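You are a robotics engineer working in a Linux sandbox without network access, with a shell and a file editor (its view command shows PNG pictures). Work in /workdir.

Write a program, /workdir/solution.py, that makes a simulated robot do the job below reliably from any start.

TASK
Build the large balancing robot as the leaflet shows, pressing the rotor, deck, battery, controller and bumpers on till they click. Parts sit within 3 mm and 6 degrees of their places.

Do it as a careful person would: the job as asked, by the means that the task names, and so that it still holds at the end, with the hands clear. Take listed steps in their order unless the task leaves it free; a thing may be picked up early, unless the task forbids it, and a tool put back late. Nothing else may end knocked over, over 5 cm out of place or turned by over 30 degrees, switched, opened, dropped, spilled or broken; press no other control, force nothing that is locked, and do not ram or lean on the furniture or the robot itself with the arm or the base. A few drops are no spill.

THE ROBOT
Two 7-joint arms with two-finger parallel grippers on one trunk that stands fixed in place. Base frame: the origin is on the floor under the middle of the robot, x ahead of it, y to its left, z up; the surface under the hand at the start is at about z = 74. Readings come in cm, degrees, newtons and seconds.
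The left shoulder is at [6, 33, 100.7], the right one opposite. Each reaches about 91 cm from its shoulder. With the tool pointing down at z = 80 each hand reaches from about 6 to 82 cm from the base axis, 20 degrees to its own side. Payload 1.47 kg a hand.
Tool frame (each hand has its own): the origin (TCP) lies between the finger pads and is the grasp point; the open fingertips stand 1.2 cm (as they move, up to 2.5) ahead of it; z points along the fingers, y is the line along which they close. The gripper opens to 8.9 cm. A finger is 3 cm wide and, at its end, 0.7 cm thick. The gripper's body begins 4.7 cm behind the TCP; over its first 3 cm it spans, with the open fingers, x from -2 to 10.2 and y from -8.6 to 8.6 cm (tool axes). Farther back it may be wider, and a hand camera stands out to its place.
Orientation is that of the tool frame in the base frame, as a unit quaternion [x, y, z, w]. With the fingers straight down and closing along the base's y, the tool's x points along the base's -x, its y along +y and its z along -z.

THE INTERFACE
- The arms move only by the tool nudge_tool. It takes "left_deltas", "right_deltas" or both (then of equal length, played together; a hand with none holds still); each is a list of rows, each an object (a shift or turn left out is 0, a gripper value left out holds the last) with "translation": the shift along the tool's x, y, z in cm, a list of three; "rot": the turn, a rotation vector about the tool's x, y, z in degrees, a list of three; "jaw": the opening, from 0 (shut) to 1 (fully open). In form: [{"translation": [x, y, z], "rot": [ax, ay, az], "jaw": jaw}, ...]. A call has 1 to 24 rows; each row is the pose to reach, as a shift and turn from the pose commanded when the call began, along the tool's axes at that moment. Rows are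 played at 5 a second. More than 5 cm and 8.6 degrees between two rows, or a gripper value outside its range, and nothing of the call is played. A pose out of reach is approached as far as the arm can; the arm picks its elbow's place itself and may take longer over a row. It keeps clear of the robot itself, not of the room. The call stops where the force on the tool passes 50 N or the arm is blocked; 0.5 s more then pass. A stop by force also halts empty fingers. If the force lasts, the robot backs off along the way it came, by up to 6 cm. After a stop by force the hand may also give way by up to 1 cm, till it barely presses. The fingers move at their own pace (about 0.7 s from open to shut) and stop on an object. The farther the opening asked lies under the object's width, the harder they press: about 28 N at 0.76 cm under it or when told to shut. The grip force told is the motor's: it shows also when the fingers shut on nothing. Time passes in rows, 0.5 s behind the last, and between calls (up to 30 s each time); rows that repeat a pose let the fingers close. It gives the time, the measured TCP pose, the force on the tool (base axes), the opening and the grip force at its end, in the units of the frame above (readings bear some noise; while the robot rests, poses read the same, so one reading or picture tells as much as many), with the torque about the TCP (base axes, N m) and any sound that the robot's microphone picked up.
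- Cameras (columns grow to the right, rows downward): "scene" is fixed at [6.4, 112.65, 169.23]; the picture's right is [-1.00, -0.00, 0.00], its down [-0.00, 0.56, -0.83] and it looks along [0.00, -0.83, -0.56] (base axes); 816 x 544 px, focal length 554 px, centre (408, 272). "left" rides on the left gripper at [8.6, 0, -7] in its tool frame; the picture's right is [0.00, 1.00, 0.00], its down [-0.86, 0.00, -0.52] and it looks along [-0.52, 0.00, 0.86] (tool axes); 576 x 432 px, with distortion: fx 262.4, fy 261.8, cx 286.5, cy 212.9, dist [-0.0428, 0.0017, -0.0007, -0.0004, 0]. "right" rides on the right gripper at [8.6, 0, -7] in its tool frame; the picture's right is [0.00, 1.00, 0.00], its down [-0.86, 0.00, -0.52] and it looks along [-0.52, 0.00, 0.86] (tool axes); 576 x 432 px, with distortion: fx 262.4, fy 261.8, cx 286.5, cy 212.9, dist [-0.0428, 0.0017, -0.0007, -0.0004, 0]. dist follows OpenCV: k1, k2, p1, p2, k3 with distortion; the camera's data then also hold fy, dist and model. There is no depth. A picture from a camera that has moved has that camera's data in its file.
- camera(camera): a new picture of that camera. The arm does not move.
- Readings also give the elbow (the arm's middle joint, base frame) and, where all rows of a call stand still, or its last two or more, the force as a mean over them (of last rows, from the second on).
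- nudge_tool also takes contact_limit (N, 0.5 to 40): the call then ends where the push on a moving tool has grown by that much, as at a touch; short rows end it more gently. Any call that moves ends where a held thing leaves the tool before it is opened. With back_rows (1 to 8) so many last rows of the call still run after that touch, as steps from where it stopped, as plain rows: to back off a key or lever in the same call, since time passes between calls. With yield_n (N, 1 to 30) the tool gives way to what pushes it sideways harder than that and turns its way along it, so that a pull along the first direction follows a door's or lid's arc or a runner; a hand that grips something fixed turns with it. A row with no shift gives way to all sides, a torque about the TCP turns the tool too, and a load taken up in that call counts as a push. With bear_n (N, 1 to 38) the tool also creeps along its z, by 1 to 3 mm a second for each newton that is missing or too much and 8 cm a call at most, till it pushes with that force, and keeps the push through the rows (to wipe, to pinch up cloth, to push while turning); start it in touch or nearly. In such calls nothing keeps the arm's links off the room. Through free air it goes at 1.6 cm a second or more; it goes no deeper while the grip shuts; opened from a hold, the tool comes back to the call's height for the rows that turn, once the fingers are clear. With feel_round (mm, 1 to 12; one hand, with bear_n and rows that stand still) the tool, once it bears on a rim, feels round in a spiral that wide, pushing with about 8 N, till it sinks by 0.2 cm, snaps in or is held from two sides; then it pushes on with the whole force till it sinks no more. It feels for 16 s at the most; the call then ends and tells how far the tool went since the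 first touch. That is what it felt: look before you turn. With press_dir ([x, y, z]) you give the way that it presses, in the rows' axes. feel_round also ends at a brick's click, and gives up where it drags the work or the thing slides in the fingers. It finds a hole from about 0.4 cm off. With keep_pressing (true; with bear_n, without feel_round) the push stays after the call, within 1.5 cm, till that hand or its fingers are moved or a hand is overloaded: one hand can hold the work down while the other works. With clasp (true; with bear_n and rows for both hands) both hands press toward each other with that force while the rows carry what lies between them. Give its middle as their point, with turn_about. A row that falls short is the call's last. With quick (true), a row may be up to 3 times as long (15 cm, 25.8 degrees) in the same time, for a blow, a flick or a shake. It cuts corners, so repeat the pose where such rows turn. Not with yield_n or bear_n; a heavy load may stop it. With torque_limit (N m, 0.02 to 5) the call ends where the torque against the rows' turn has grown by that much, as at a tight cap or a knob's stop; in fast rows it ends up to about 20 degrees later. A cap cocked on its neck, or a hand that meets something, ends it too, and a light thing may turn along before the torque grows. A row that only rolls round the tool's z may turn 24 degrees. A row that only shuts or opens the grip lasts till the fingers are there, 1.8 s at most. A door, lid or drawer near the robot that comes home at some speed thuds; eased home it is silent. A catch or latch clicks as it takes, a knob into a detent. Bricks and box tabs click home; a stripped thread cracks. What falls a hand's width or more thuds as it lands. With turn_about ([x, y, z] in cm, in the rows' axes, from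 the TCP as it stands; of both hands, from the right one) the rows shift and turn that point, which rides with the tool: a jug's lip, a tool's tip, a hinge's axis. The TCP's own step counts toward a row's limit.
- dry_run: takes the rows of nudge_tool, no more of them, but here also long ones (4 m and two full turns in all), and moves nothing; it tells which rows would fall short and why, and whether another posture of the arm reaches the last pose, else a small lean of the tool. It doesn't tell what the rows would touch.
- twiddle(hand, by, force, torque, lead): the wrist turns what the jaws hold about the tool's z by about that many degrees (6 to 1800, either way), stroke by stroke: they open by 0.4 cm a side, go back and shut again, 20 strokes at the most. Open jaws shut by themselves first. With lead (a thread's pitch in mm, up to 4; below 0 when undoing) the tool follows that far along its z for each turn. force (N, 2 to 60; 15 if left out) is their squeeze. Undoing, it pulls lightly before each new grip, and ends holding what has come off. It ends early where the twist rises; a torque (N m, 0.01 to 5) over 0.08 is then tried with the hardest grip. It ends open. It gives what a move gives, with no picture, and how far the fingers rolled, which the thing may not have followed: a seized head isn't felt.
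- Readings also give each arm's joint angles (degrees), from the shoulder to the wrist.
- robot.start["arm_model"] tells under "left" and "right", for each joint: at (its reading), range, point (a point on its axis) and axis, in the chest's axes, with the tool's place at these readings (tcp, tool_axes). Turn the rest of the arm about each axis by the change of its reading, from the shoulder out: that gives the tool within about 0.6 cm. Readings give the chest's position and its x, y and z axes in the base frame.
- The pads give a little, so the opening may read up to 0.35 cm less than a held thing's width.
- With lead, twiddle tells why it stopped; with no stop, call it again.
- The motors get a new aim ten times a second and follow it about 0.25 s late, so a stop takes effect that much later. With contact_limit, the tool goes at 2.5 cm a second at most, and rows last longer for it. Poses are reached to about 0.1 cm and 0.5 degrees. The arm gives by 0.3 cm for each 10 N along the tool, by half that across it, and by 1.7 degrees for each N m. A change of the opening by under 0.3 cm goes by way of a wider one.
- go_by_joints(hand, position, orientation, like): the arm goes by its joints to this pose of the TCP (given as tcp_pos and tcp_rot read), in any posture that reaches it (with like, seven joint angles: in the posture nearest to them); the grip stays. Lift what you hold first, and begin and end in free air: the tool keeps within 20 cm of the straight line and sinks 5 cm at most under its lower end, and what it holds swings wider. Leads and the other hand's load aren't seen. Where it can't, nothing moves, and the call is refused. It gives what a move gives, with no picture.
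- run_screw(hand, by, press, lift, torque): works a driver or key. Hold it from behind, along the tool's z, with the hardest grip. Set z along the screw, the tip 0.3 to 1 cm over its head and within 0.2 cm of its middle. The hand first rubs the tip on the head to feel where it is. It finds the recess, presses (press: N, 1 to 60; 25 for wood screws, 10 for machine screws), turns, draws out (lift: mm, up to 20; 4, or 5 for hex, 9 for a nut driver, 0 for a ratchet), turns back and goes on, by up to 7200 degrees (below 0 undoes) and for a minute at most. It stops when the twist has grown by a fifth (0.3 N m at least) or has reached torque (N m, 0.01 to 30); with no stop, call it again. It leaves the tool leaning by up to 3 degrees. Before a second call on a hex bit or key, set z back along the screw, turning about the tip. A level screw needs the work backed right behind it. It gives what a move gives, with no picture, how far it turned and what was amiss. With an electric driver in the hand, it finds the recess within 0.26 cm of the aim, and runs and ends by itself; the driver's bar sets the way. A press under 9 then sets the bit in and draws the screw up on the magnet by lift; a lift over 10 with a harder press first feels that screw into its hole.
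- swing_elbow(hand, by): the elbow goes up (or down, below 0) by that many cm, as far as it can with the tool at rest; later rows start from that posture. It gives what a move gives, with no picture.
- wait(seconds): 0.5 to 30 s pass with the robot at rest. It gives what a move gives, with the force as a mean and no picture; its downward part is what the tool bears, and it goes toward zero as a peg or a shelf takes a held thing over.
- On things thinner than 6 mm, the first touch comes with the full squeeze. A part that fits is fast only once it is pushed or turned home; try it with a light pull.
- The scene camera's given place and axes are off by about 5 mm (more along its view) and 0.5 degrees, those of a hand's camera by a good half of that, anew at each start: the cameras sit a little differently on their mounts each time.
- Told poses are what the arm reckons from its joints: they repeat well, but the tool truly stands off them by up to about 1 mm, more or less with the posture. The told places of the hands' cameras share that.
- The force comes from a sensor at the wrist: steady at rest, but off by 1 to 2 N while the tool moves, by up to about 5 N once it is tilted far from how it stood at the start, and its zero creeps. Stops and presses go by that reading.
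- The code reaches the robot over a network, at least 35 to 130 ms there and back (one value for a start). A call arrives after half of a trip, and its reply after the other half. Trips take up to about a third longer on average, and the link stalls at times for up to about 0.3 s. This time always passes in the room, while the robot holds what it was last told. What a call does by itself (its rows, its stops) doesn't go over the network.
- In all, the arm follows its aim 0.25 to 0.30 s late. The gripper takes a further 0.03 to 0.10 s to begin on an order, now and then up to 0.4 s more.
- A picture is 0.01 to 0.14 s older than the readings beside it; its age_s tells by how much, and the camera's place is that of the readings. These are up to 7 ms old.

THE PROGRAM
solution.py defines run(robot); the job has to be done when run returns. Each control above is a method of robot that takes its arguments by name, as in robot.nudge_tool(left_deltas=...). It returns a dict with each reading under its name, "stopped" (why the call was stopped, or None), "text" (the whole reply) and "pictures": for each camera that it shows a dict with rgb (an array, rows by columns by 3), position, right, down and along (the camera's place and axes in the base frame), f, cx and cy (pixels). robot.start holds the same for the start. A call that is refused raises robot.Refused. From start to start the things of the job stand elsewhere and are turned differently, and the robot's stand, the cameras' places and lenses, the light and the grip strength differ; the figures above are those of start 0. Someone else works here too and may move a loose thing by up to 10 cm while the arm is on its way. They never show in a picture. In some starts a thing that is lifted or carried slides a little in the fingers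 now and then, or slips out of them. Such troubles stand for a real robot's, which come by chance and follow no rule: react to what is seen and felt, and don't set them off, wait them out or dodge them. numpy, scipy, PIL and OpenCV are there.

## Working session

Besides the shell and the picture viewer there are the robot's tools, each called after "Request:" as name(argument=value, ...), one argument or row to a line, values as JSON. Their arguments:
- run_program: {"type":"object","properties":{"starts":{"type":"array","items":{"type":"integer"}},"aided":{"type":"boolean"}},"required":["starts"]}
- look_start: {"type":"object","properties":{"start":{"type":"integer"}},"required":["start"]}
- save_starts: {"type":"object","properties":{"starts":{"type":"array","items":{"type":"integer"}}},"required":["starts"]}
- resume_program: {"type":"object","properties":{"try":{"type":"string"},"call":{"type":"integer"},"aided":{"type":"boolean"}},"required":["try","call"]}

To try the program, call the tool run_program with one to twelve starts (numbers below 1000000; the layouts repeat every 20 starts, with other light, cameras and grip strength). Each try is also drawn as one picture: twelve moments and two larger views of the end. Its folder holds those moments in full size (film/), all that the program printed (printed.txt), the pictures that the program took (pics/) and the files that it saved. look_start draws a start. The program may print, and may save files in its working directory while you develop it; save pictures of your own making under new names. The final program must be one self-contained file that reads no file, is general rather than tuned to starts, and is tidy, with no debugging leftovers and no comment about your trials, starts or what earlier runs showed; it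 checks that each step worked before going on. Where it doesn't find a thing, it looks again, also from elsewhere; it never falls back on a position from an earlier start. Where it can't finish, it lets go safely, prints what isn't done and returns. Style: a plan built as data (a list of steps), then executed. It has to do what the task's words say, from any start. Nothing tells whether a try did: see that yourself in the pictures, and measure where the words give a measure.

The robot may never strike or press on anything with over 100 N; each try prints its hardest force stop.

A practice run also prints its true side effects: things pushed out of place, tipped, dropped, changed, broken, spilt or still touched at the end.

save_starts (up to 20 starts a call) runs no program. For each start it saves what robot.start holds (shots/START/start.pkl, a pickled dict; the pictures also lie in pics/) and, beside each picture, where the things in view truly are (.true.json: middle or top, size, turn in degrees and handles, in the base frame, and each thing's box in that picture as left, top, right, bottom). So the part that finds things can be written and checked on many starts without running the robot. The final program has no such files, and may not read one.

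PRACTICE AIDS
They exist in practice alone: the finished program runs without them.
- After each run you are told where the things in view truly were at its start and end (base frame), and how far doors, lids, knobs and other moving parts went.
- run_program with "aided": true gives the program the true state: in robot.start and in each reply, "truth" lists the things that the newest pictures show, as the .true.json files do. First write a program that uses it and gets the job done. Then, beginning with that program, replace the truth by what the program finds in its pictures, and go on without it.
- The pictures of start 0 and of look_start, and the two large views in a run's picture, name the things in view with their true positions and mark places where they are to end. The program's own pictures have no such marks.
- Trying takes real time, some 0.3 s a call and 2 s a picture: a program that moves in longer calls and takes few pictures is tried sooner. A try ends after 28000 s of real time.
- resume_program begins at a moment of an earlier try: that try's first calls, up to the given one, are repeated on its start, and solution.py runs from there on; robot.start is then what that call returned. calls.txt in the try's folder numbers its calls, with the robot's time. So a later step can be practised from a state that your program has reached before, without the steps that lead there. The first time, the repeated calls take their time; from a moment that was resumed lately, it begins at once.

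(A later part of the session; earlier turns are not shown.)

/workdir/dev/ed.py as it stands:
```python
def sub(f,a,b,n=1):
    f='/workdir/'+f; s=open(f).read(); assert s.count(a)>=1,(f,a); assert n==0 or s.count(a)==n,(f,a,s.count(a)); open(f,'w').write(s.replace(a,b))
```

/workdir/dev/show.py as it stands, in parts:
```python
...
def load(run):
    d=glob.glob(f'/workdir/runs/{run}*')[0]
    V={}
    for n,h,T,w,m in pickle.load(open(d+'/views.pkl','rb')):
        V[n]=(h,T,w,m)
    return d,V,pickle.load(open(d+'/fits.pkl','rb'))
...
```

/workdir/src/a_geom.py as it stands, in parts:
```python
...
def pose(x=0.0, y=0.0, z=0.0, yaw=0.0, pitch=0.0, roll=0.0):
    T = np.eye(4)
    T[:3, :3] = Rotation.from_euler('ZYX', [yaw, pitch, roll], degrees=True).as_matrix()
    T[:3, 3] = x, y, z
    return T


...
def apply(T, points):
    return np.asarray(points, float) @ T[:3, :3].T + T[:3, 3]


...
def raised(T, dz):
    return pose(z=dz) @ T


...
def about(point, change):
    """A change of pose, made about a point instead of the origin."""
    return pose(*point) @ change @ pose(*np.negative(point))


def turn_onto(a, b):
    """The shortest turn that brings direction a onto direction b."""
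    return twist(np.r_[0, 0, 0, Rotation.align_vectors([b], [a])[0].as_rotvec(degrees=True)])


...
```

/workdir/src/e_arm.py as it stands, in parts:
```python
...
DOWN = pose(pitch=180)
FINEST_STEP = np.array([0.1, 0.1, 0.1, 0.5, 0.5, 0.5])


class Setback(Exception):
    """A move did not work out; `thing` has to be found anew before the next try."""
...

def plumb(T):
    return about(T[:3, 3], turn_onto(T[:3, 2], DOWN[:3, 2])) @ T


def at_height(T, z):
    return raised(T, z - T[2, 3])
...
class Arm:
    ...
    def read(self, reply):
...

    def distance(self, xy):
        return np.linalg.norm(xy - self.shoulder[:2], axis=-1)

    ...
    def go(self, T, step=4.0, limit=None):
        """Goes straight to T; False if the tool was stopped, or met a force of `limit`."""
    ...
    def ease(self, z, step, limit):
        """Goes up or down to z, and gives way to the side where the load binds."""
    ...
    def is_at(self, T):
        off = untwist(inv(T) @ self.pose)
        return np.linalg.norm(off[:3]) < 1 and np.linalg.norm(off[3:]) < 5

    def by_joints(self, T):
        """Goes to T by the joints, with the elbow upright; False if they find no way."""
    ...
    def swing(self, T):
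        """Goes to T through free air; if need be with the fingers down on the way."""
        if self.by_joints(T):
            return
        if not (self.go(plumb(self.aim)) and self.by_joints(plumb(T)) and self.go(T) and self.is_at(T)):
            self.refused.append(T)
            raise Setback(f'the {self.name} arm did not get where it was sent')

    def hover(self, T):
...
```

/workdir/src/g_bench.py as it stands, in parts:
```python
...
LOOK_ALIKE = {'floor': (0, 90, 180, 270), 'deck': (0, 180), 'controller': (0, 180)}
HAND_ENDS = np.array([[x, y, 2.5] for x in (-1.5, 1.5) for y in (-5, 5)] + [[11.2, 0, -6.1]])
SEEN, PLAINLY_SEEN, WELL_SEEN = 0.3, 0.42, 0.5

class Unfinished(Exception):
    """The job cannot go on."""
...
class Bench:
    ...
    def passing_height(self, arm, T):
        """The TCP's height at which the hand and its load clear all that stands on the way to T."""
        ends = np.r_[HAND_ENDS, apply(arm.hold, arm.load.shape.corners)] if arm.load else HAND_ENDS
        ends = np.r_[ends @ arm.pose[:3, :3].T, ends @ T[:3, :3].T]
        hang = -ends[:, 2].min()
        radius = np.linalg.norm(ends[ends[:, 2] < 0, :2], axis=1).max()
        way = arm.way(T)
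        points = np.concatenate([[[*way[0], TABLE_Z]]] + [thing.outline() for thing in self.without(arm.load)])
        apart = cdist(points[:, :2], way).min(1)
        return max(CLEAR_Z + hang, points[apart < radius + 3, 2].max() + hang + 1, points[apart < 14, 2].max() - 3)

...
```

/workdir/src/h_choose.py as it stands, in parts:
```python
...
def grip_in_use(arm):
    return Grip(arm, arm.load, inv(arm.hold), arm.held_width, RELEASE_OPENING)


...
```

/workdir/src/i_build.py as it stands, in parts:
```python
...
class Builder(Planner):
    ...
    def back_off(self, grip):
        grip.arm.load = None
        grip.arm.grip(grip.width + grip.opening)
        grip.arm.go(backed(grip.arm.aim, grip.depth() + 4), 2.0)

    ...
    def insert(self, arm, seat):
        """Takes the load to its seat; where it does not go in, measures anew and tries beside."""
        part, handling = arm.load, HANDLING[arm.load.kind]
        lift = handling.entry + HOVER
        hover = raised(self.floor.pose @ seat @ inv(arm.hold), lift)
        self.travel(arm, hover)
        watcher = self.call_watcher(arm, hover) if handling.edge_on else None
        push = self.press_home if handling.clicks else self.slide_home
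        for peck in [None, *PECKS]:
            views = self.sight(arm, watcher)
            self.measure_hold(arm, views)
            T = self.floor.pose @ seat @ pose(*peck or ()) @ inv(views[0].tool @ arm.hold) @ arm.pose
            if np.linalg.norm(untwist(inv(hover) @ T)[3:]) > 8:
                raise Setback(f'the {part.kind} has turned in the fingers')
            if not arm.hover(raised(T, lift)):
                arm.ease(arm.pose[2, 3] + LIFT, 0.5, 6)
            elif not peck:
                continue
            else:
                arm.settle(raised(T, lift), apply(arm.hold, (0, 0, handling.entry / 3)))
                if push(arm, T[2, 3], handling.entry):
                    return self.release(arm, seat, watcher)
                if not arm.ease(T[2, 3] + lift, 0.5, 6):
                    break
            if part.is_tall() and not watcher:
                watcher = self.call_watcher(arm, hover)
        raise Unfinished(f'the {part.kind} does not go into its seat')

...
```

```bash
cd /workdir; python - <<'EOF'
import sys; sys.path.insert(0,'dev')
from ed import sub
sub('src/e_arm.py','''def plumb(T):
    return about(T[:3, 3], turn_onto(T[:3, 2], DOWN[:3, 2])) @ T


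''','')
sub('src/e_arm.py','''FINEST_STEP = np.array([0.1, 0.1, 0.1, 0.5, 0.5, 0.5])
''','''FINEST_STEP = np.array([0.1, 0.1, 0.1, 0.5, 0.5, 0.5])
HAND_ENDS = np.array([[x, y, 2.5] for x in (-1.5, 1.5) for y in (-5, 5)] + [[11.2, 0, -6.1]])
''')
sub('src/g_bench.py','''HAND_ENDS = np.array([[x, y, 2.5] for x in (-1.5, 1.5) for y in (-5, 5)] + [[11.2, 0, -6.1]])
''','')
sub('src/g_bench.py','''        ends = np.r_[HAND_ENDS, apply(arm.hold, arm.load.shape.corners)] if arm.load else HAND_ENDS
        ends = np.r_[ends @ arm.pose[:3, :3].T, ends @ T[:3, :3].T]
''','''        ends = np.r_[arm.ends(arm.pose), arm.ends(T)]
''')
sub('src/e_arm.py','''    def distance(self, xy):''','''    def ends(self, T):
        """Where the outermost points of the hand and its load are from the TCP, with the tool at T."""
        points = np.r_[HAND_ENDS, apply(self.hold, self.load.shape.corners)] if self.load else HAND_ENDS
        return points @ T[:3, :3].T

    def plumb(self, T):
        """T with the fingers turned straight down, and raised so that nothing hangs lower for it."""
        down = about(T[:3, 3], turn_onto(T[:3, 2], DOWN[:3, 2])) @ T
        return raised(down, max(0, self.ends(T)[:, 2].min() - self.ends(down)[:, 2].min()))

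    def distance(self, xy):''')
sub('src/e_arm.py','''        if self.by_joints(T):
            return
        if not (self.go(plumb(self.aim)) and self.by_joints(plumb(T)) and self.go(T) and self.is_at(T)):
            self.refused.append(T)
            raise Setback(f'the {self.name} arm did not get where it was sent')
''','''        if not self.by_joints(T) and self.go(self.plumb(self.aim)) and self.by_joints(self.plumb(T)):
            self.go(T)
        if not self.is_at(T):
            self.refused.append(T)
            raise Setback(f'the {self.name} arm did not get where it was sent')
''')
sub('src/i_build.py','''                if not arm.ease(T[2, 3] + lift, 0.5, 6):
                    break
''','''                if not arm.ease(T[2, 3] + lift, 0.5, 6):
                    self.back_off(grip_in_use(arm))
                    raise Setback(f'the {part.kind} is stuck', part)
''')
sub('src/i_build.py','''        raise Unfinished(f'the {part.kind} does not go into its seat')''','''        raise Setback(f'the {part.kind} does not go into its seat', self.floor)''')
EOF
cat src/a_geom.py src/b_models.py
```

```text
"""Builds the large balancing robot as its leaflet shows.

Every part is found and measured with the hand cameras, by fitting a model of it to the edges in
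the pictures. The job is the list PLAN; each step is picked, aligned, pushed home and checked.
Lengths are in cm, angles in degrees and forces in newtons.
"""
import contextlib
import functools
import itertools
import re
from collections import Counter
from dataclasses import dataclass, replace

import cv2
import numpy as np
from scipy.ndimage import gaussian_filter1d
from scipy.spatial.distance import cdist
from scipy.spatial.transform import Rotation

TABLE_Z = 74.0
EPS = 1e-9


# ---------------------------------------------------------------- poses

def pose(x=0.0, y=0.0, z=0.0, yaw=0.0, pitch=0.0, roll=0.0):
    T = np.eye(4)
    T[:3, :3] = Rotation.from_euler('ZYX', [yaw, pitch, roll], degrees=True).as_matrix()
    T[:3, 3] = x, y, z
    return T


def twist(v):
    """The pose of a shift v[:3] and a rotation vector v[3:] (degrees)."""
    T = np.eye(4)
    T[:3, :3] = Rotation.from_rotvec(v[3:], degrees=True).as_matrix()
    T[:3, 3] = v[:3]
    return T


def untwist(T):
    return np.r_[T[:3, 3], Rotation.from_matrix(T[:3, :3]).as_rotvec(degrees=True)]


def inv(T):
    out = np.eye(4)
    out[:3, :3] = T[:3, :3].T
    out[:3, 3] = -T[:3, :3].T @ T[:3, 3]
    return out


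def apply(T, points):
    return np.asarray(points, float) @ T[:3, :3].T + T[:3, 3]


def yaw_of(T):
    return float(np.degrees(np.arctan2(T[1, 0], T[0, 0])))


def wrap(angle, period=360.0):
    return (angle + period / 2) % period - period / 2


def raised(T, dz):
    return pose(z=dz) @ T


def unit(v):
    return v / (np.linalg.norm(v, axis=-1, keepdims=True) + EPS)


def about(point, change):
    """A change of pose, made about a point instead of the origin."""
    return pose(*point) @ change @ pose(*np.negative(point))


def turn_onto(a, b):
    """The shortest turn that brings direction a onto direction b."""
    return twist(np.r_[0, 0, 0, Rotation.align_vectors([b], [a])[0].as_rotvec(degrees=True)])


def ranked(options):
    """The options that can be done, each a tuple led by its cost, the cheapest first."""
    return sorted((option for option in options if option[0] < np.inf), key=lambda option: option[0])


# ---------------------------------------------------------------- solids

# name: (R, G, B) in a balanced picture, and the spread of log brightness, redness and blueness
COLOURS = {
    'table': ((75, 112, 88), (0.5, 0.08, 0.07)), 'white': ((168, 175, 167), (0.25, 0.07, 0.06)),
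    'grey': ((122, 124, 116), (0.6, 0.08, 0.08)), 'steel': ((112, 115, 103), (0.5, 0.12, 0.12)),
    'black': ((32, 33, 29), (0.6, 0.13, 0.13)), 'brass': ((112, 90, 22), (0.8, 0.14, 0.35)),
    'orange': ((155, 90, 32), (0.6, 0.13, 0.25)), 'blue': ((36, 66, 108), (0.6, 0.25, 0.2)),
    'board': ((33, 82, 42), (0.5, 0.3, 0.18)), 'wood': ((115, 97, 64), (0.5, 0.08, 0.1)),
    'red': ((173, 55, 45), (0.5, 0.3, 0.2)), 'pale': ((160, 158, 136), (0.4, 0.07, 0.07)),
    'teal': ((42, 112, 94), (0.5, 0.2, 0.1)), 'unsure': ((0, 0, 0), (1, 1, 1)),
}
COLOUR_ID = {name: i for i, name in enumerate(COLOURS)}
PALETTE, SPREAD = (np.array(column, float) for column in zip(*COLOURS.values()))


class Solid:
    """A convex prism: an anticlockwise outline drawn up from z0 to z1, then moved by `frame`."""

    def __init__(self, outline, z0, z1, colour, frame=np.eye(4)):
        outline = np.asarray(outline, float)
        low = np.c_[outline, np.full(len(outline), z0)]
        high = np.c_[outline, np.full(len(outline), z1)]
        along = np.roll(low, -1, 0) - low
        normals = np.r_[unit(np.cross(along, [0, 0, 1])), [[0, 0, -1], [0, 0, 1]]]
        self.normals = normals @ frame[:3, :3].T
        self.offsets = np.sum(self.normals * apply(frame, np.r_[low, low[:1], high[:1]]), 1)
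        low, high = apply(frame, low), apply(frame, high)
        self.edges = [*zip(low, np.roll(low, -1, 0)), *zip(high, np.roll(high, -1, 0)),
                      *zip(low, high)]
        self.corners = np.r_[low, high]
        self.centre = self.corners.mean(0)
        self.radius = np.linalg.norm(self.corners - self.centre, axis=1).max()
        self.colour = COLOUR_ID[colour]

    def hit(self, origin, rays):
        """How far along each ray the solid is met (inf where it is missed)."""
        slope = rays @ self.normals.T
        slope[np.abs(slope) < EPS] = EPS
        t = (self.offsets - self.normals @ origin) / slope
        enter = np.where(slope < 0, t, -np.inf).max(1)
        leave = np.where(slope >= 0, t, np.inf).min(1)
        return np.where((enter < leave) & (enter > 0), enter, np.inf)

    def distance(self, points):
        """A lower bound of each point's distance from the solid."""
        return (points @ self.normals.T - self.offsets).max(1)


def box(x, y, size_x, size_y, z0, z1, colour, frame=np.eye(4)):
    corners = np.array([[-1, -1], [1, -1], [1, 1], [-1, 1]]) * [size_x / 2, size_y / 2]
    return Solid(corners + [x, y], z0, z1, colour, frame)


def disc(x, y, diameter, z0, z1, colour, frame=np.eye(4)):
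    sides = 10 if diameter < 1 else 20 if diameter < 4 else 36
    angles = np.arange(sides) * 2 * np.pi / sides
    radius = diameter / (1 + np.cos(np.pi / sides))
    return Solid(radius * np.c_[np.cos(angles), np.sin(angles)] + [x, y], z0, z1, colour, frame)


def footprint(points):
    """The room above the ground that these points span."""
    return Solid(cv2.convexHull(np.float32(points[:, :2]))[:, 0], 0, 200, 'unsure')


class Shape:
    """A union of solids, with points spread along their edges."""

    def __init__(self, solids, spacing=0.15):
        self.solids = solids
        points, tangents = [], []
        for a, b in itertools.chain(*(solid.edges for solid in solids)):
            count = int(round(np.linalg.norm(b - a) / spacing))
            points += [a + (b - a) * (k + 0.5) / count for k in range(count)]
            tangents += [unit(b - a)] * count
        self.points, self.tangents = np.array(points), np.array(tangents)
        self.spacing = spacing
        self.corners = np.concatenate([solid.corners for solid in solids])
        self.outline = np.r_[self.corners, self.points[::max(1, int(0.6 / spacing))]]
        self.centres = np.array([solid.centre for solid in solids])
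        self.radii = np.array([solid.radius for solid in solids])
        self.low, self.high = self.corners.min(0), self.corners.max(0)
        self.middle = (self.low + self.high) / 2
        self.radius = np.linalg.norm(self.corners - self.middle, axis=1).max()

    def distance(self, points):
        return np.min([solid.distance(points) for solid in self.solids], 0)


@dataclass(eq=False)
class Thing:
    kind: str
    shape: Shape
    pose: np.ndarray
    base: 'Thing' = None         # the rack or floor plate that it stands on
    origin: np.ndarray = None    # the pose from which it was last picked up
    fumbles: int = 0             # how often the other hand failed to take it

    def outline(self):
        return apply(self.pose, self.shape.outline)

    def middle(self):
        return apply(self.pose, self.shape.middle)

    def tilt(self):
        return float(np.degrees(np.arccos(np.clip(self.pose[2, 2], -1, 1))))

    def is_tall(self):
        return self.shape.high[2] > 2.5

    def lowest(self):
        return apply(self.pose, self.shape.corners)[:, 2].min()


def move(things, change):
    for thing in things:
        thing.pose = twist(untwist(change @ thing.pose))


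def gap(a, b):
    """The room between two things, or a lower bound of it; below 0 where they overlap."""
    room = 5.0
    if np.linalg.norm(a.middle() - b.middle()) > a.shape.radius + b.shape.radius + room:
        return room
    for one, other in ((a, b), (b, a)):
        points = apply(inv(other.pose) @ one.pose, one.shape.outline)
        points = points[np.all((points > other.shape.low - room) & (points < other.shape.high + room), 1)]
        if len(points):
            room = min(room, other.shape.distance(points).min())
    return room


def cast(things, origin, rays):
    """Distance and colour of what each unit ray meets first; the table lies behind all."""
    depth = np.full(len(rays), np.inf)
    colour = np.full(len(rays), COLOUR_ID['table'])
    for thing in things:
        start, local = apply(inv(thing.pose), origin), rays @ thing.pose[:3, :3]
        towards = thing.shape.centres - start
        squared = np.sum(towards ** 2, 1) - thing.shape.radii ** 2
        near = local @ towards.T > np.where(squared > 0, np.sqrt(np.abs(squared)), -np.inf)
        for k in np.flatnonzero(near.any(0)):
            solid, rows = thing.shape.solids[k], np.flatnonzero(near[:, k])
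            t = solid.hit(start, local[rows])
            closer = t < depth[rows]
            depth[rows[closer]], colour[rows[closer]] = t[closer], solid.colour
    return depth, colour


# ---------------------------------------------------------------- the parts

SIDE = 14.6
ROD_AT = 6.5
CORNERS = [(-ROD_AT, -ROD_AT), (ROD_AT, -ROD_AT), (ROD_AT, ROD_AT), (-ROD_AT, ROD_AT)]
STANDOFFS = [(-1.4, 4.1), (1.4, 4.1), (-2.0, -3.9), (2.0, -3.9)]
FLOOR_TOP = 1.58
POST_LENGTH = 12.1
POST_PINS, FACE_SLOTS = (-6.9, -2.3, 2.3, 6.9), (-8.4, -2.8, 2.8, 8.4)
UPRIGHT = pose(z=POST_LENGTH / 2, roll=90)


def crossed_frame(side, bar, brace, hub, z0, z1, colour, frame=np.eye(4)):
    """A square frame with two diagonal braces and a square hub."""
    bars = [box(0, (side - bar) / 2, side, bar, z0, z1, colour, frame @ pose(yaw=yaw))
            for yaw in (0, 90, 180, 270)]
    braces = [box(0, 0, (side - bar) * 2 ** 0.5, brace, z0, z1, colour, frame @ pose(yaw=yaw))
              for yaw in (45, -45)]
    return bars + braces + [box(0, 0, hub, hub, z0, z1, colour, frame)]


def walls(x, y, size_x, size_y, thickness, z0, z1, colour):
    return [solid for s in (-0.5, 0.5) for solid in (
        box(x + s * (size_x - thickness), y, thickness, size_y, z0, z1, colour),
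        box(x, y + s * (size_y - thickness), size_x, thickness, z0, z1, colour))]


def floor_solids():
    top = FLOOR_TOP
    solids = [box(0, 0, SIDE, SIDE, top - 0.06, top, 'white'), box(0, 0, SIDE - 0.1, SIDE - 0.1, 1.35, top - 0.06, 'table'),
              box(0, 7.06, 10.4, 0.52, top - 0.05, top + 0.01, 'blue'),
              box(7.06, 0, 0.52, 10.4, top - 0.05, top + 0.01, 'blue'),
              disc(0, 0, 3.58, top, 2.4, 'black'), disc(0, 0, 0.5, 2.4, 4.0, 'unsure')]
    for x, y in CORNERS:
        solids += [disc(x, y, 2.2, 0, 1.35, 'unsure'), disc(x, y, 0.5, top, 15.0, 'unsure'),
                   box(x, y, 1.7, 1.7, top - 0.01, top + 0.02, 'unsure')]
    for x, y in STANDOFFS:
        solids += [disc(x, y, 0.6, top, 4.8, 'brass'), disc(x, y, 0.4, 4.8, 5.6, 'unsure')]
    return solids


def deck_solids():
    return [box(0, 0, 5.62, 9.15, 0, 0.4, 'orange'), *walls(0, 1.95, 3.95, 2.55, 0.2, 0.4, 1.55, 'orange'),
            box(0, 1.95, 1.9, 0.7, 0.39, 0.45, 'black'), box(0, -1.22, 2.57, 0.88, 0.4, 1.25, 'black'),
            box(0, -2.73, 3.78, 0.88, 0.4, 1.25, 'black')]


def controller_solids():
    return [box(0, 0, 4.2, 2.6, 0.85, 1.02, 'board'), box(0, 0.75, 2.1, 0.48, 0, 0.85, 'black'),
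            box(0, -0.75, 3.38, 0.48, 0, 0.85, 'black'), box(-0.75, 0, 1.9, 1.08, 1.02, 1.35, 'grey'),
            disc(1.2, 0, 0.8, 1.02, 2.02, 'black')]


def post_solids():
    return [box(0, 0, 0.8, 0.8, 0, POST_LENGTH, 'black')] + [
        box(x, y, 0.57, 0.57, 0, POST_LENGTH, 'black') for x in (-0.5, 0.5) for y in (-0.5, 0.5)]


def face_solids(colour):
    return crossed_frame(POST_LENGTH - 0.02, 1.2, 1.4, 3.6, -0.15, 0.15, colour, UPRIGHT)


SHAPES = {
    'floor': Shape(floor_solids()),
    'rotor': Shape([disc(0, 0, 7.57, 0, 0.45, 'brass'), disc(0, 0, 2.0, 0.45, 1.47, 'brass'),
                    disc(0, 0, 0.52, 1.46, 1.48, 'black')]),
    'deck': Shape(deck_solids()),
    'battery': Shape([box(0, 0, 3.3, 1.95, 0, 6.3, 'black'), box(0, 0, 3.2, 1.96, 3.9, 5.2, 'teal')]),
    'controller': Shape(controller_solids(), 0.1),
    'post': Shape(post_solids()),
    'drive face': Shape(face_solids('blue') + [disc(0, 0, 7.55, 1.05, 1.48, 'brass', UPRIGHT),
                                               disc(0, 0, 3.5, 0.15, 1.05, 'black', UPRIGHT)]),
    'plain face': Shape(face_solids('steel')),
    'top': Shape(crossed_frame(SIDE, 1.62, 1.42, 3.63, 0.27, 0.3, 'grey')
                 + [disc(0, 0, 2.5, 0.3, 1.62, 'black'), disc(0, 0, 1.55, 1.62, 1.82, 'red')]),
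    'bumper': Shape([disc(0, 0, 2.19, 0, 1.0, 'grey'), disc(0, 0, 1.98, 1.0, 1.22, 'grey'),
                     disc(0, 0, 1.2, 1.22, 1.42, 'grey'), disc(0, 0, 0.5, -0.005, 0.01, 'black')], 0.1),
    'post rack': Shape([box(0, 0, 4.95, 18.0, 0, 1.4, 'wood')]
                       + [disc(0, y, 0.45, 1.4, 3.9, 'unsure') for y in POST_PINS]),
    'face rack': Shape([box(0, 0, 13.2, 21.0, 0, 1.2, 'wood')]
                       + [box(x, y + side, 2.0, 0.5, 1.2, 3.3, 'unsure')
                          for x in (-5.4, 5.4) for y in FACE_SLOTS for side in (-0.45, 0.45)]),
    'leaflet': Shape([box(0, 14.85, 42, 29.7, -0.3, 0, 'pale', pose(z=0.3, roll=60)),
                      box(0, 10.5, 42, 20, 0, 0.3, 'unsure'), box(0, 15.5, 42, 1, 0, 25, 'unsure')], 0.4),
    'shoulder': Shape([disc(0, 0, 15, 0, 34, 'unsure')], 1.0),
}
RACKED = {
    'post rack': [('post', pose(0, y, 1.4)) for y in POST_PINS],
    'face rack': [('drive face' if y > 0 else 'plain face', pose(0, y, 1.2)) for y in FACE_SLOTS],
}


def unpacked(kind):
    """A thing of this kind, facing the robot, and what stands in it."""
    first = Thing(kind, SHAPES[kind], pose(z=TABLE_Z, yaw=-90))
    return [first] + [Thing(part, SHAPES[part], first.pose @ T, first) for part, T in RACKED.get(kind, [])]


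def tip_reach(width):
    """How far the fingertips stand ahead of the TCP: the fingers swing on 5.5 cm links."""
    return float(np.sqrt(5.5 ** 2 - (width / 2 - 0.94) ** 2) - 3.0)


@functools.cache
def hand_mask(width, margin=0.12):
    """What of the gripper hides things from its camera at this opening, in the tool frame."""
    tip = tip_reach(width)
    solids = [box(0.6, 0, 5.6, 10.6, -9, -4.55, 'unsure')]
    for side in (-1, 1):
        solids += [box(0, side * (width / 2 + 0.3), 3 + 2 * margin, 0.6 + 2 * margin, tip - 3.7, tip + margin, 'unsure'),
                   box(0, side * (width / 2 + 0.7), 2.6, 1.5, tip - 5, tip - 0.8, 'unsure'),
                   box(0, side * (width / 4 + 3.2), 3.0, 6.4, -5, tip - 3.4, 'unsure')]
    return Shape(solids, 2.0)


@functools.cache
def hand_body(width):
    """The room that the gripper and its camera take at this opening, drawn on far up the arm."""
    solids = [box(0, 0, 7.2, 10.8, -30, -4.7, 'unsure'), box(7.3, 0, 7.8, 3.0, -30, -6.1, 'unsure'),
              box(-4.6, 0, 3.0, 3.2, -30, -7.9, 'unsure')]
    for yaw in (0, 180):
        frame = pose(yaw=yaw) @ pose(y=width / 2, z=tip_reach(width), yaw=90, roll=-90)
        solids += [Solid([(0, 0), (0.6, 0), (1.2, 1), (1.2, 3.4), (0, 3.4)], -1.5, 1.5, 'unsure', frame),
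                   Solid([(0, 3.4), (1.6, 3.4), (5.2, 5.6), (5.2, 30), (0, 30)], -1.5, 1.5, 'unsure', frame)]
    return Shape(solids, 0.6)
```

```bash
cd /workdir; cat src/c_vision.py src/d_find.py src/d_stray.py
```

```text
# ---------------------------------------------------------------- pictures and model fitting

CAMERA_MOUNT = pose(8.6, 0, -7) @ pose(pitch=-31.14) @ pose(yaw=90)


def balanced(rgb):
    """The picture with brightness and colour cast taken out, judged by the green table."""
    image = rgb.astype(np.float32)
    pixels = cv2.resize(image, None, fx=0.25, fy=0.25, interpolation=cv2.INTER_AREA).reshape(-1, 3)
    r, g, b = pixels.T
    green = (g > 1.15 * r) & (g > 0.98 * b) & (g > 45)
    if green.sum() < 200:
        return image
    return image * (PALETTE[COLOUR_ID['table']] / np.median(pixels[green], 0)).astype(np.float32)


class View:
    """A hand camera's picture. `mount` corrects where the camera is told to be."""

    def __init__(self, picture, tcp, mount, fingers):
        self.image = balanced(picture['rgb'])
        u, _, vt = np.linalg.svd(np.array([picture[k] for k in ('right', 'down', 'along')], float).T)
        self.tool = np.eye(4)
        self.tool[:3, :3], self.tool[:3, 3] = u @ vt @ CAMERA_MOUNT[:3, :3].T, tcp
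        self.told = self.tool @ CAMERA_MOUNT
        self.mount, self.pose = mount, self.told @ mount
        self.focal = np.array([picture['f'], picture['fy']])
        self.middle = np.array([picture['cx'], picture['cy']])
        self.dist = np.array(picture['dist'], float)
        self.fingers, self.others, self.table = fingers, [], None

    def project(self, points):
        """Pixels of points in the base frame; far outside for what the lens cannot see."""
        local = apply(inv(self.pose), points)
        x, y = (local[:, :2] / np.maximum(local[:, 2:], 0.5)).T
        k1, k2, p1, p2 = self.dist[:4]
        r2 = x * x + y * y
        gain = 1 + k1 * r2 + k2 * r2 * r2
        bent = np.c_[x * gain + 2 * p1 * x * y + p2 * (r2 + 2 * x * x),
                     y * gain + p1 * (r2 + 2 * y * y) + 2 * p2 * x * y]
        return np.where(((local[:, 2] > 0.5) & (r2 < 4))[:, None], bent * self.focal + self.middle, -99)

    def inside(self, pixels, margin=0):
        height, width = self.image.shape[:2]
        return np.all((pixels >= margin) & (pixels <= [width - 1 - margin, height - 1 - margin]), -1)

    def sample(self, pixels, image=None):
        return cv2.remap(self.image if image is None else image, pixels.astype(np.float32), None,
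                         cv2.INTER_LINEAR, borderMode=cv2.BORDER_REPLICATE)

    def rays(self, pixels):
        (fx, fy), (cx, cy) = self.focal, self.middle
        flat = cv2.undistortPoints(pixels.reshape(-1, 1, 2).astype(float),
                                   np.array([[fx, 0, cx], [0, fy, cy], [0, 0, 1]]), self.dist)[:, 0]
        return unit(np.c_[flat, np.ones(len(flat))] @ self.pose[:3, :3].T)

    def hands(self):
        return [Thing('hand', self.fingers, self.pose @ inv(self.mount) @ inv(CAMERA_MOUNT)), *self.others]

    def expected(self, scene, rays):
        """Distance and colour of what each ray should meet; the room beyond the table is mostly pale."""
        eye = self.pose[:3, 3]
        depth, colour = cast([*scene, *self.hands()], eye, rays)
        to_table = np.minimum((TABLE_Z - eye[2]) / np.minimum(rays[:, 2], -EPS), 500)
        if self.table:
            beyond = self.table.distance(eye + to_table[:, None] * rays) > 0
            colour[np.isinf(depth) & beyond] = COLOUR_ID['pale']
        return np.minimum(depth, to_table), colour


def colour_axes():
    """For each pair of colours, the weights on R, G and B that tell them apart despite shading."""
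    axes = np.zeros((len(PALETTE), len(PALETTE), 3))
    for (i, a), (j, b) in itertools.permutations(enumerate(PALETTE), 2):
        spread = 8.0 ** 2 * np.eye(3) + 0.15 ** 2 * (np.outer(a, a) + np.outer(b, b))
        weights = np.linalg.solve(spread, b - a)
        axes[i, j] = weights / (weights @ (b - a))
    return axes


COLOUR_AXES = colour_axes()


class Edges:
    """The edges of a thing that a view should show: where its colour meets another."""

    def __init__(self, view, thing, scene):
        self.view, self.thing = view, thing
        eye = view.pose[:3, 3]
        points = apply(thing.pose, thing.shape.points)
        keep = np.flatnonzero(view.inside(view.project(points), 6))
        self.local = np.zeros((0, 3))
        if not len(keep):
            return
        pixel = np.median(np.linalg.norm(points[keep] - eye, axis=1)) / view.focal[0]
        keep = keep[::max(1, int(2.5 * pixel / thing.shape.spacing))]
        depth = np.linalg.norm(points[keep] - eye, axis=1)
        rays = (points[keep] - eye) / depth[:, None]
        across = np.cross(thing.shape.tangents[keep] @ thing.pose[:3, :3].T, rays)
        things = [thing, *(other for other in scene if other is not thing)]
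        rows = np.flatnonzero((cast(things + view.hands(), eye, rays)[0] > depth - 0.04)
                              & (np.linalg.norm(across, axis=1) > 0.15))
        across = unit(across[rows]) / view.focal[0]
        beside = np.concatenate([unit(rays[rows] + k * across) for k in (-1.6, -0.1, 0.1, 1.6)])
        far_a, a, b, far_b = view.expected(things, beside)[1].reshape(4, -1)
        good = (a != b) & (a == far_a) & (b == far_b) & (np.maximum(a, b) != COLOUR_ID['unsure'])
        self.local = thing.shape.points[keep[rows[good]]]
        self.tangents = thing.shape.tangents[keep[rows[good]]]
        self.colours = a[good], b[good]

    def __len__(self):
        return len(self.local)

    def measure(self, reach):
        """Looks up to `reach` pixels to either side of each edge point for the edge.

        Gives the points, how many pixels each moves across its edge per cm of shift, the pixels
        by which the edge was found off, and how clear it was (0 to 1).
        """
        view, T = self.view, self.thing.pose
        points, tangents = apply(T, self.local), self.tangents @ T[:3, :3].T
        pixels = view.project(points)
        jacobian = np.stack([view.project(points + d) - pixels for d in 0.01 * np.eye(3)], 2) * 100
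        along = unit(np.einsum('nij,nj->ni', jacobian, tangents))
        normal = np.c_[-along[:, 1], along[:, 0]]
        across = np.einsum('nij,nj->ni', jacobian, np.cross(tangents, points - view.pose[:3, 3]))
        normal *= np.sign(np.sum(normal * across, 1))[:, None]
        steps = np.arange(-reach - 3, reach + 3.1, 0.5)
        lines = pixels[:, None] + steps[None, :, None] * normal[:, None]
        profile = sum(view.sample(lines + k * along[:, None]) for k in (-1, 0, 1)) / 3
        signal = np.einsum('nsc,nc->ns', profile, COLOUR_AXES[self.colours])
        slope = 2 * gaussian_filter1d(signal, 1.6, axis=1, order=1, mode='nearest')
        left, mid, right = slope[:, 5:-7], slope[:, 6:-6], slope[:, 7:-5]
        merit = np.where((mid >= left) & (mid > right), np.minimum(mid, 0.2), 0)
        merit = merit * (1 - 0.5 * (steps[6:-6] / reach) ** 2)
        rows, best = np.arange(len(points)), merit.argmax(1)
        left, mid, right = left[rows, best], mid[rows, best], right[rows, best]
        bend = np.minimum(left - 2 * mid + right, -EPS)
        offset = steps[6 + best] + np.clip(0.25 * (left - right) / bend, -0.5, 0.5)
        clear = np.clip((mid - 0.04) / 0.1, 0, 1) * (merit[rows, best] > 0) * view.inside(pixels, 2)
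        return points, np.einsum('ni,nij->nj', normal, jacobian), offset, clear

    def found(self):
        """How many of the edge points the picture bears out."""
        if not len(self):
            return 0.0
        _, _, offset, clear = self.measure(3)
        return float(np.sum((clear > 0.2) * np.exp(-(offset / 1.2) ** 2)))


def twist_columns(frame, points, gradient):
    """Pixels that edge points move per cm and degree of a twist in `frame`."""
    turn = np.radians(np.cross(points - frame[:3, 3], gradient))
    return np.c_[gradient @ frame[:3, :3], turn @ frame[:3, :3]]


def robust_solve(A, offset, clear, sigma, drift, scale):
    """The step that best explains the offsets, given how far each unknown may drift in all."""
    step = np.zeros(len(sigma))
    for width in (2 * scale, scale, scale, scale, scale):
        weight = clear / (1 + ((offset - A @ step) / width) ** 2) ** 2
        H = A.T @ (A * weight[:, None]) + np.diag(sigma ** -2.0)
        step = np.linalg.solve(H, A.T @ (weight * offset) - drift / sigma ** 2)
    return step


def fit(things, views, scene, sigma, reaches=(8, 4, 2, 2), frame=None):
    """Moves the things, as one, to where the views show them; gives the share of edges that fit.

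    `sigma` is how far they may be off along and about each axis of `frame` (the first thing's).
    """
    sigma = np.asarray(sigma, float)
    start = frame = things[0].pose if frame is None else frame
    for reach in reaches:
        seen = [edges for view in views for thing in things if len(edges := Edges(view, thing, scene))]
        if sum(map(len, seen)) < 8:
            return 0.0
        for _ in range(2):
            points, gradient, offset, clear = map(np.concatenate, zip(*(e.measure(reach) for e in seen)))
            step = robust_solve(twist_columns(frame, points, gradient), offset, clear, sigma,
                                untwist(inv(start) @ frame), 0.5 * reach)
            move(things, frame @ twist(step) @ inv(frame))
            frame = frame @ twist(step)
    return sum(edges.found() for edges in seen) / sum(map(len, seen))


def calibrate(views, things, scene, mount, reaches=(6, 4, 3, 2, 2)):
    """Fits how the camera sits on its hand, together with the things that lie on the table."""
    sigma = np.array([0.3] * 3 + [0.3] * 3 + [2, 2, 0.01, 0.02, 0.02, 5] * len(things)
                     + [0.01] * 3 * len(views))
    first_slip = 6 + 6 * len(things)
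    slips = np.zeros((len(views), 3))
    starts = [thing.pose for thing in things]
    for reach in reaches:
        blocks = []
        for (v, view), (k, thing) in itertools.product(enumerate(views), enumerate(things)):
            edges = Edges(view, thing, scene)
            if len(edges):
                points, gradient, offset, clear = edges.measure(reach)
                A = np.zeros((len(points), len(sigma)))
                A[:, :6] = -twist_columns(view.pose, points, gradient)
                A[:, 6 + 6 * k:12 + 6 * k] = twist_columns(thing.pose, points, gradient)
                A[:, first_slip + 3 * v:first_slip + 3 * v + 3] = -gradient
                blocks.append((A, offset, clear))
        drift = np.concatenate([untwist(mount), *(untwist(inv(start) @ thing.pose)
                                                  for start, thing in zip(starts, things)), *slips])
        step = robust_solve(*map(np.concatenate, zip(*blocks)), sigma, drift, 0.5 * reach)
        mount = mount @ twist(step[:6])
        slips += step[first_slip:].reshape(-1, 3)
        for k, thing in enumerate(things):
            thing.pose = thing.pose @ twist(step[6 + 6 * k:12 + 6 * k])
        for view, slip in zip(views, slips):
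            view.mount, view.pose = mount, pose(*slip) @ view.told @ mount
    return mount



# ---------------------------------------------------------------- finding things on the table

CELL = 0.35
GRID = np.stack(np.meshgrid(np.arange(14, 92, CELL), np.arange(-66, 76, CELL), indexing='ij'), -1)
ON_TABLE = (1.0, 1.0, 0.01, 0.02, 0.02, 8.0)


def tones(rgb):
    """Log brightness, redness and blueness."""
    r, g, b = np.moveaxis(np.log(np.maximum(rgb, 0) + 12), -1, 0)
    return np.stack([(r + g + b) / 3, r - g, b - g], -1)


def likeness(rgb, colour):
    """How much each pixel looks like a colour of the palette, from 0 to 1."""
    return np.exp(-0.5 * np.sum(((tones(rgb) - tones(PALETTE[colour])) / SPREAD[colour]) ** 2, -1))


def ground(thing):
    """The place on the table under a thing."""
    return pose(*thing.pose[:2, 3], TABLE_Z)


def covered(points, margin=0.0):
    """The cells of the grid that lie within the convex hull of these points, or near it."""
    outside = np.ones(GRID.shape[:2], np.uint8)
    cells = np.round((points[:, :2] - GRID[0, 0]) / CELL).astype(np.int32)
    cv2.fillConvexPoly(outside, cv2.convexHull(np.fliplr(cells).copy()), 0)
    return cv2.distanceTransform(outside, cv2.DIST_L2, 3) * CELL <= margin


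def sketch(things):
    """The things from above, with cuts through them and a ring of table: spots by colour and height."""
    centre = ground(things[0])[:3, 3]
    corners = np.concatenate([apply(thing.pose, thing.shape.corners) for thing in things]) - centre
    xs, ys = (np.arange(corners[:, k].min() - 1.5, corners[:, k].max() + 1.5, CELL / 2) for k in (0, 1))
    spots = np.stack(np.meshgrid(xs, ys, indexing='ij'), -1)
    rays = unit(np.c_[spots.reshape(-1, 2), np.full(spots.size // 2, -1e4)])
    depth, colour = (a.reshape(spots.shape[:2]) for a in cast(things, centre + [0, 0, 1e4], rays))
    height = np.where(np.isfinite(depth), 1e4 + depth * rays[:, 2].reshape(depth.shape), 0).round()
    apart = cv2.distanceTransform((colour == COLOUR_ID['table']).astype(np.uint8), cv2.DIST_L2, 3) * CELL / 2
    usable = ((apart == 0) & (height <= 15)) | ((apart > 0.4) & (apart < 1.4))
    marks = [np.c_[spots[usable], height[usable], colour[usable]]]
    for thing, z in itertools.product(things, (1, 7)):
        points = np.c_[spots[height > z + 2], np.full(np.sum(height > z + 2), z)]
        for solid in thing.shape.solids:
            cut = points[solid.distance(apply(inv(thing.pose), points + centre)) < 0]
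            marks.append(np.c_[cut, np.full(len(cut), solid.colour)])
    marks = np.concatenate(marks)
    layers = {}
    for c in set(marks[:, 3].astype(int)) - {COLOUR_ID['unsure']}:
        chosen = marks[marks[:, 3] == c]
        if len(chosen) > 0.2 * np.sqrt(colour.size):
            for z in np.unique(chosen[:, 2]):
                layers[c, z] = chosen[chosen[:, 2] == z, :2], 1 / len(chosen)
    return layers


class Survey:
    """Several views laid over one another on level planes above the table."""

    def __init__(self, views):
        self.views = views
        self.maps, self.planes = {}, {}
        self.open = []
        for view in views:
            height, width = view.image.shape[:2]
            pixels = np.stack(np.meshgrid(np.arange(2, width, 4), np.arange(2, height, 4)), -1)
            depth = cast(view.hands(), view.pose[:3, 3], view.rays(pixels))[0]
            free = cv2.erode(np.isinf(depth).reshape(pixels.shape[:2]).astype(np.float32), np.ones((3, 3)))
            self.open.append(cv2.resize(free, (width, height)))

    def plane(self, height):
        if height not in self.planes:
            grid = np.dstack([GRID, np.full(GRID.shape[:2], TABLE_Z + height)])
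            self.planes[height] = []
            for view, free in zip(self.views, self.open):
                pixels = view.project(grid.reshape(-1, 3)).reshape(GRID.shape)
                nearness = (40 / np.linalg.norm(grid - view.pose[:3, 3], axis=-1)) ** 4
                weight = view.sample(pixels, free) * view.inside(pixels) * nearness
                self.planes[height].append((view.sample(pixels), weight.astype(np.float32)))
        return self.planes[height]

    def map(self, colour, height):
        if (colour, height) not in self.maps:
            plane = self.plane(height)
            total = sum(likeness(rgb, colour) * weight for rgb, weight in plane)
            self.maps[colour, height] = np.float32(total / (sum(weight for _, weight in plane) + 0.01))
        return self.maps[colour, height]

    def table(self):
        """The room above the table."""
        green = cv2.erode(np.uint8(self.map(COLOUR_ID['table'], 0) > 0.4), np.ones((5, 5)))
        _, labels, stats, _ = cv2.connectedComponentsWithStats(green)
        large = 1 + np.flatnonzero(stats[1:, cv2.CC_STAT_AREA] * CELL ** 2 > 100)
        return footprint(GRID[np.isin(labels, large)])

    def matches(self, things, turns, allowed, count):
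        """The best places for the things by their colours, as (score, change of pose)."""
        layers = sketch(things)
        radius = max(np.linalg.norm(spots, axis=1).max() for spots, _ in layers.values())
        half = int(radius / CELL) + 1
        colours = {colour for colour, _ in layers}
        best, best_yaw = np.zeros((2, *GRID.shape[:2]))
        for yaw in np.arange(-turns / 2, turns / 2, min(15, 45 / radius)):
            shares = dict.fromkeys(colours, 0)
            for (colour, height), (spots, weight) in layers.items():
                kernel = np.zeros((2 * half + 1,) * 2, np.float32)
                cells = np.round(spots @ pose(yaw=yaw)[:2, :2].T / CELL).astype(int) + half
                np.add.at(kernel, tuple(cells.T), weight)
                shares[colour] += cv2.filter2D(self.map(colour, height), -1, kernel,
                                               borderType=cv2.BORDER_CONSTANT)
            score = np.prod([np.maximum(share, 0) + 0.01 for share in shares.values()], 0) ** (1 / len(colours))
            best_yaw[score > best] = yaw
            best = np.maximum(best, score)
        peaks = np.argwhere((best == cv2.dilate(best, np.ones((7, 7)))) & (best > 0.1) & allowed)
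        peaks = peaks[np.argsort(-best[tuple(peaks.T)])[:count]]
        return [(best[i, j], pose(*GRID[i, j], TABLE_Z, best_yaw[i, j]) @ inv(ground(things[0])))
                for i, j in peaks]


# ---------------------------------------------------------------- finding a part that fell

class Evidence:
    """Where a view shows something of these colours that the known scene does not explain."""

    def __init__(self, view, scene, colours):
        self.view, self.eye = view, view.pose[:3, 3]
        rgb = view.image[::2, ::2]
        size = rgb.shape[:2]
        self.rays = view.rays(2 * np.stack(np.meshgrid(np.arange(size[1]), np.arange(size[0])), -1))
        depth, expected = view.expected(scene, self.rays)
        expected[expected == COLOUR_ID['pale']] = COLOUR_ID['unsure']
        known = np.zeros(size)
        for colour in np.unique(expected):
            alike = 1.0 if colour == COLOUR_ID['unsure'] else likeness(rgb, colour) ** 0.5
            known = np.maximum(known, alike * cv2.dilate(np.uint8(expected == colour).reshape(size), np.ones((3, 3))))
        wanted = np.max([likeness(rgb, colour) ** 0.5 for colour in colours], 0)
        self.merit = np.float32(np.log(0.15 + (1.2 + 1.3 * wanted) * (1 - known) + 0.85 * wanted * known))
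        self.depth = np.float32(depth).reshape(size)

    def seeds(self, count, random):
        """Points in space behind the pixels that speak most for the part."""
        chance = np.maximum(np.float64(cv2.blur(self.merit, (3, 3)).ravel()), 0) ** 2 + EPS
        chosen = random.choice(len(chance), count, p=chance / chance.sum())
        depth = self.depth.ravel()[chosen] - 16 * random.random(count) ** 2
        return self.eye + depth[:, None] * self.rays[chosen]

    def weigh(self, points, normals, blur):
        """For each row of surface points, the merit of the pixels that they would cover."""
        pixels = np.float32(self.view.project(points.reshape(-1, 3))).reshape(len(points), -1, 2)
        towards = self.eye - points
        distance = np.sqrt(np.einsum('nmi,nmi->nm', towards, towards))
        facing = np.maximum(np.einsum('nmi,nmi->nm', towards, normals), 0) / distance
        seen = self.view.inside(pixels) * (distance < self.view.sample(pixels / 2, self.depth))
        return np.mean(seen * facing * self.view.sample(pixels / 2, cv2.GaussianBlur(self.merit, (0, 0), blur)), 1)


def surface_marks(shape, random, count=80):
    """Points spread over a shape's surface, taken from its middle, with their normals."""
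    points = random.uniform(shape.low - 0.05, shape.high + 0.05, (20000, 3))
    points = points[np.abs(shape.distance(points) - 0.025) < 0.025][:count]
    slopes = [shape.distance(points + step) - shape.distance(points) for step in 1e-4 * np.eye(3)]
    return points - shape.middle, unit(np.transpose(slopes))


def spread_out(order, places, count):
    """The first `count` in this order, but no more than a quarter of them from one neighbourhood."""
    chosen, taken = [], Counter()
    for k in order:
        cell = tuple(np.floor(places[k, :2] / 10))
        taken[cell] += 1
        if taken[cell] <= count / 4:
            chosen.append(k)
    return chosen[:count]


def stray_poses(shape, views, scene, count=8):
    """Distinct poses, in any attitude, for a shape to cover what the scene leaves unexplained."""
    random = np.random.default_rng(0)
    evidence = [Evidence(view, scene, {solid.colour for solid in shape.solids}) for view in views]
    marks, normals = surface_marks(shape, random)
    radius = np.linalg.norm(marks, axis=1).max()

    def placed(turns, places):
        return marks @ turns.transpose(0, 2, 1) + places[:, None]

    def scores(turns, places, blur):
        points, turned_normals = placed(turns, places), normals @ turns.transpose(0, 2, 1)
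        sunk = np.maximum(TABLE_Z - points[..., 2].min(1), 0)
        return np.mean([one.weigh(points, turned_normals, blur) for one in evidence], 0) - 0.1 * sunk

    seeds = np.concatenate([one.seeds(8000 // len(views), random) for one in evidence])
    turns = Rotation.random(len(seeds), random).as_matrix()
    places = seeds - np.einsum('nij,nj->ni', turns, random.choice(marks, len(seeds)))
    for keep, stride in (1500, 1.0), (600, 0.6), (300, 0.4), (150, 0.25), (100, 0.12):
        best = scores(turns, places, 2.5 * stride)
        order = spread_out(np.argsort(-best), places, keep)
        turns, places, best = turns[order], places[order], best[order]
        for _ in range(25):
            steps = random.normal(0, stride, (2, len(best), 3))
            trial = Rotation.from_rotvec(steps[0] / radius).as_matrix() @ turns, places + steps[1]
            score = scores(*trial, 2.5 * stride)
            better = score > best
            turns[better], places[better], best[better] = trial[0][better], trial[1][better], score[better]
    found, clouds = [], placed(turns, places)
    for k in np.argsort(-best):
        if all(cdist(clouds[k], clouds[other]).min(1).mean() > 0.25 + 0.1 * radius for other in found):
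            found.append(k)
    return [twist(np.r_[places[k], Rotation.from_matrix(turns[k]).as_rotvec(degrees=True)]) @ pose(*-shape.middle)
            for k in spread_out(found, places, count)]


def resting(shape, T):
    """The pose nearest to T in which a shape lies square on the table."""
    up = max([*T.T[:3, :3], *-T.T[:3, :3]], key=lambda axis: axis[2])
    T = about(apply(T, shape.middle), turn_onto(up, [0, 0, 1])) @ T
    return raised(T, TABLE_Z - apply(T, shape.corners)[:, 2].min())


def attitudes(shape, T):
    """The poses in which a shape takes up about the same room as at T, and those laid on the table."""
    turns = [about(shape.middle, twist(np.r_[0, 0, 0, turn]))
             for turn in Rotation.create_group('O').as_rotvec(degrees=True)]
    poses = [T @ turn for turn in turns
             if np.abs(np.ptp(apply(turn, shape.corners), axis=0) - (shape.high - shape.low)).max() < 0.9]
    return poses + [resting(shape, one) for one in poses]


def locate(thing, guesses, views, others):
    """The pose in which the views show a part that may lie anyhow, and the share of edges that fit."""
    def refined(T, reaches):
        trial = replace(thing, pose=T)
        share = fit([trial], views, others + [trial], (0.7, 0.7, 0.7, 8, 8, 8), reaches, pose(*trial.middle()))
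        support = min(trial.lowest() - TABLE_Z, max(0, min(gap(trial, other) for other in others)))
        found = sum(Edges(view, trial, others).found() for view in views)
        return -found * share / (1 + (support / 0.5) ** 2), share, trial.pose

    rough = ranked(refined(T, (6, 3)) for T in guesses)
    rough = ranked(rough + [refined(T, (6, 3)) for T in attitudes(thing.shape, rough[0][2])])
    _, share, T = ranked(refined(T, (3, 2, 2)) for _, _, T in rough[:4])[0]
    return T, share
```

```bash
cd /workdir; cat src/[a-z]_*.py > /tmp/final.py; awk 'length>120{print FILENAME": "FNR": "length}' src/*.py; python -m pyflakes /tmp/final.py 2>&1 | head; python - <<'EOF'
import ast,re,collections
s=open('/tmp/final.py').read(); t=ast.parse(s)
names=[n.name for n in ast.walk(t) if isinstance(n,(ast.FunctionDef,ast.ClassDef))]
names+= [x.id for n in t.body if isinstance(n,ast.Assign) for tt in n.targets for x in ast.walk(tt) if isinstance(x,ast.Name)]
names+= [a.asname or a.name.split('.')[0] for n in t.body if isinstance(n,(ast.Import,ast.ImportFrom)) for a in n.names]
names+= [x.attr for n in ast.walk(t) if isinstance(n,ast.Assign) for tt in n.targets for x in ast.walk(tt) if isinstance(x,ast.Attribute)]
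for n in sorted(set(names)):
    c=len(re.findall(r'\b'+n+r'\b',s))
    if c<2: print('unused',n)
EOF
cd dev; (time timeout 550 python t7.py 2>&1 | tail -24 | cut -c1-200)
```

```text
src/b_models.py: 31: 124
src/b_models.py: 111: 121
src/f_plan.py: 47: 122
src/h_choose.py: 165: 125
src/h_choose.py: 205: 121
python3.13: No module named pyflakes
unused __len__
unused run
unused wrap
real	0m0.898s
user	0m0.870s
sys	0m0.108s
```

```bash
cd /workdir/dev; (time timeout 550 python mock.py 3 5 2>&1 | tail -14 | cut -c1-200)
```

```text
3 calls 334
5 calls 300
real	0m15.057s
user	0m15.745s
sys	0m0.198s
```

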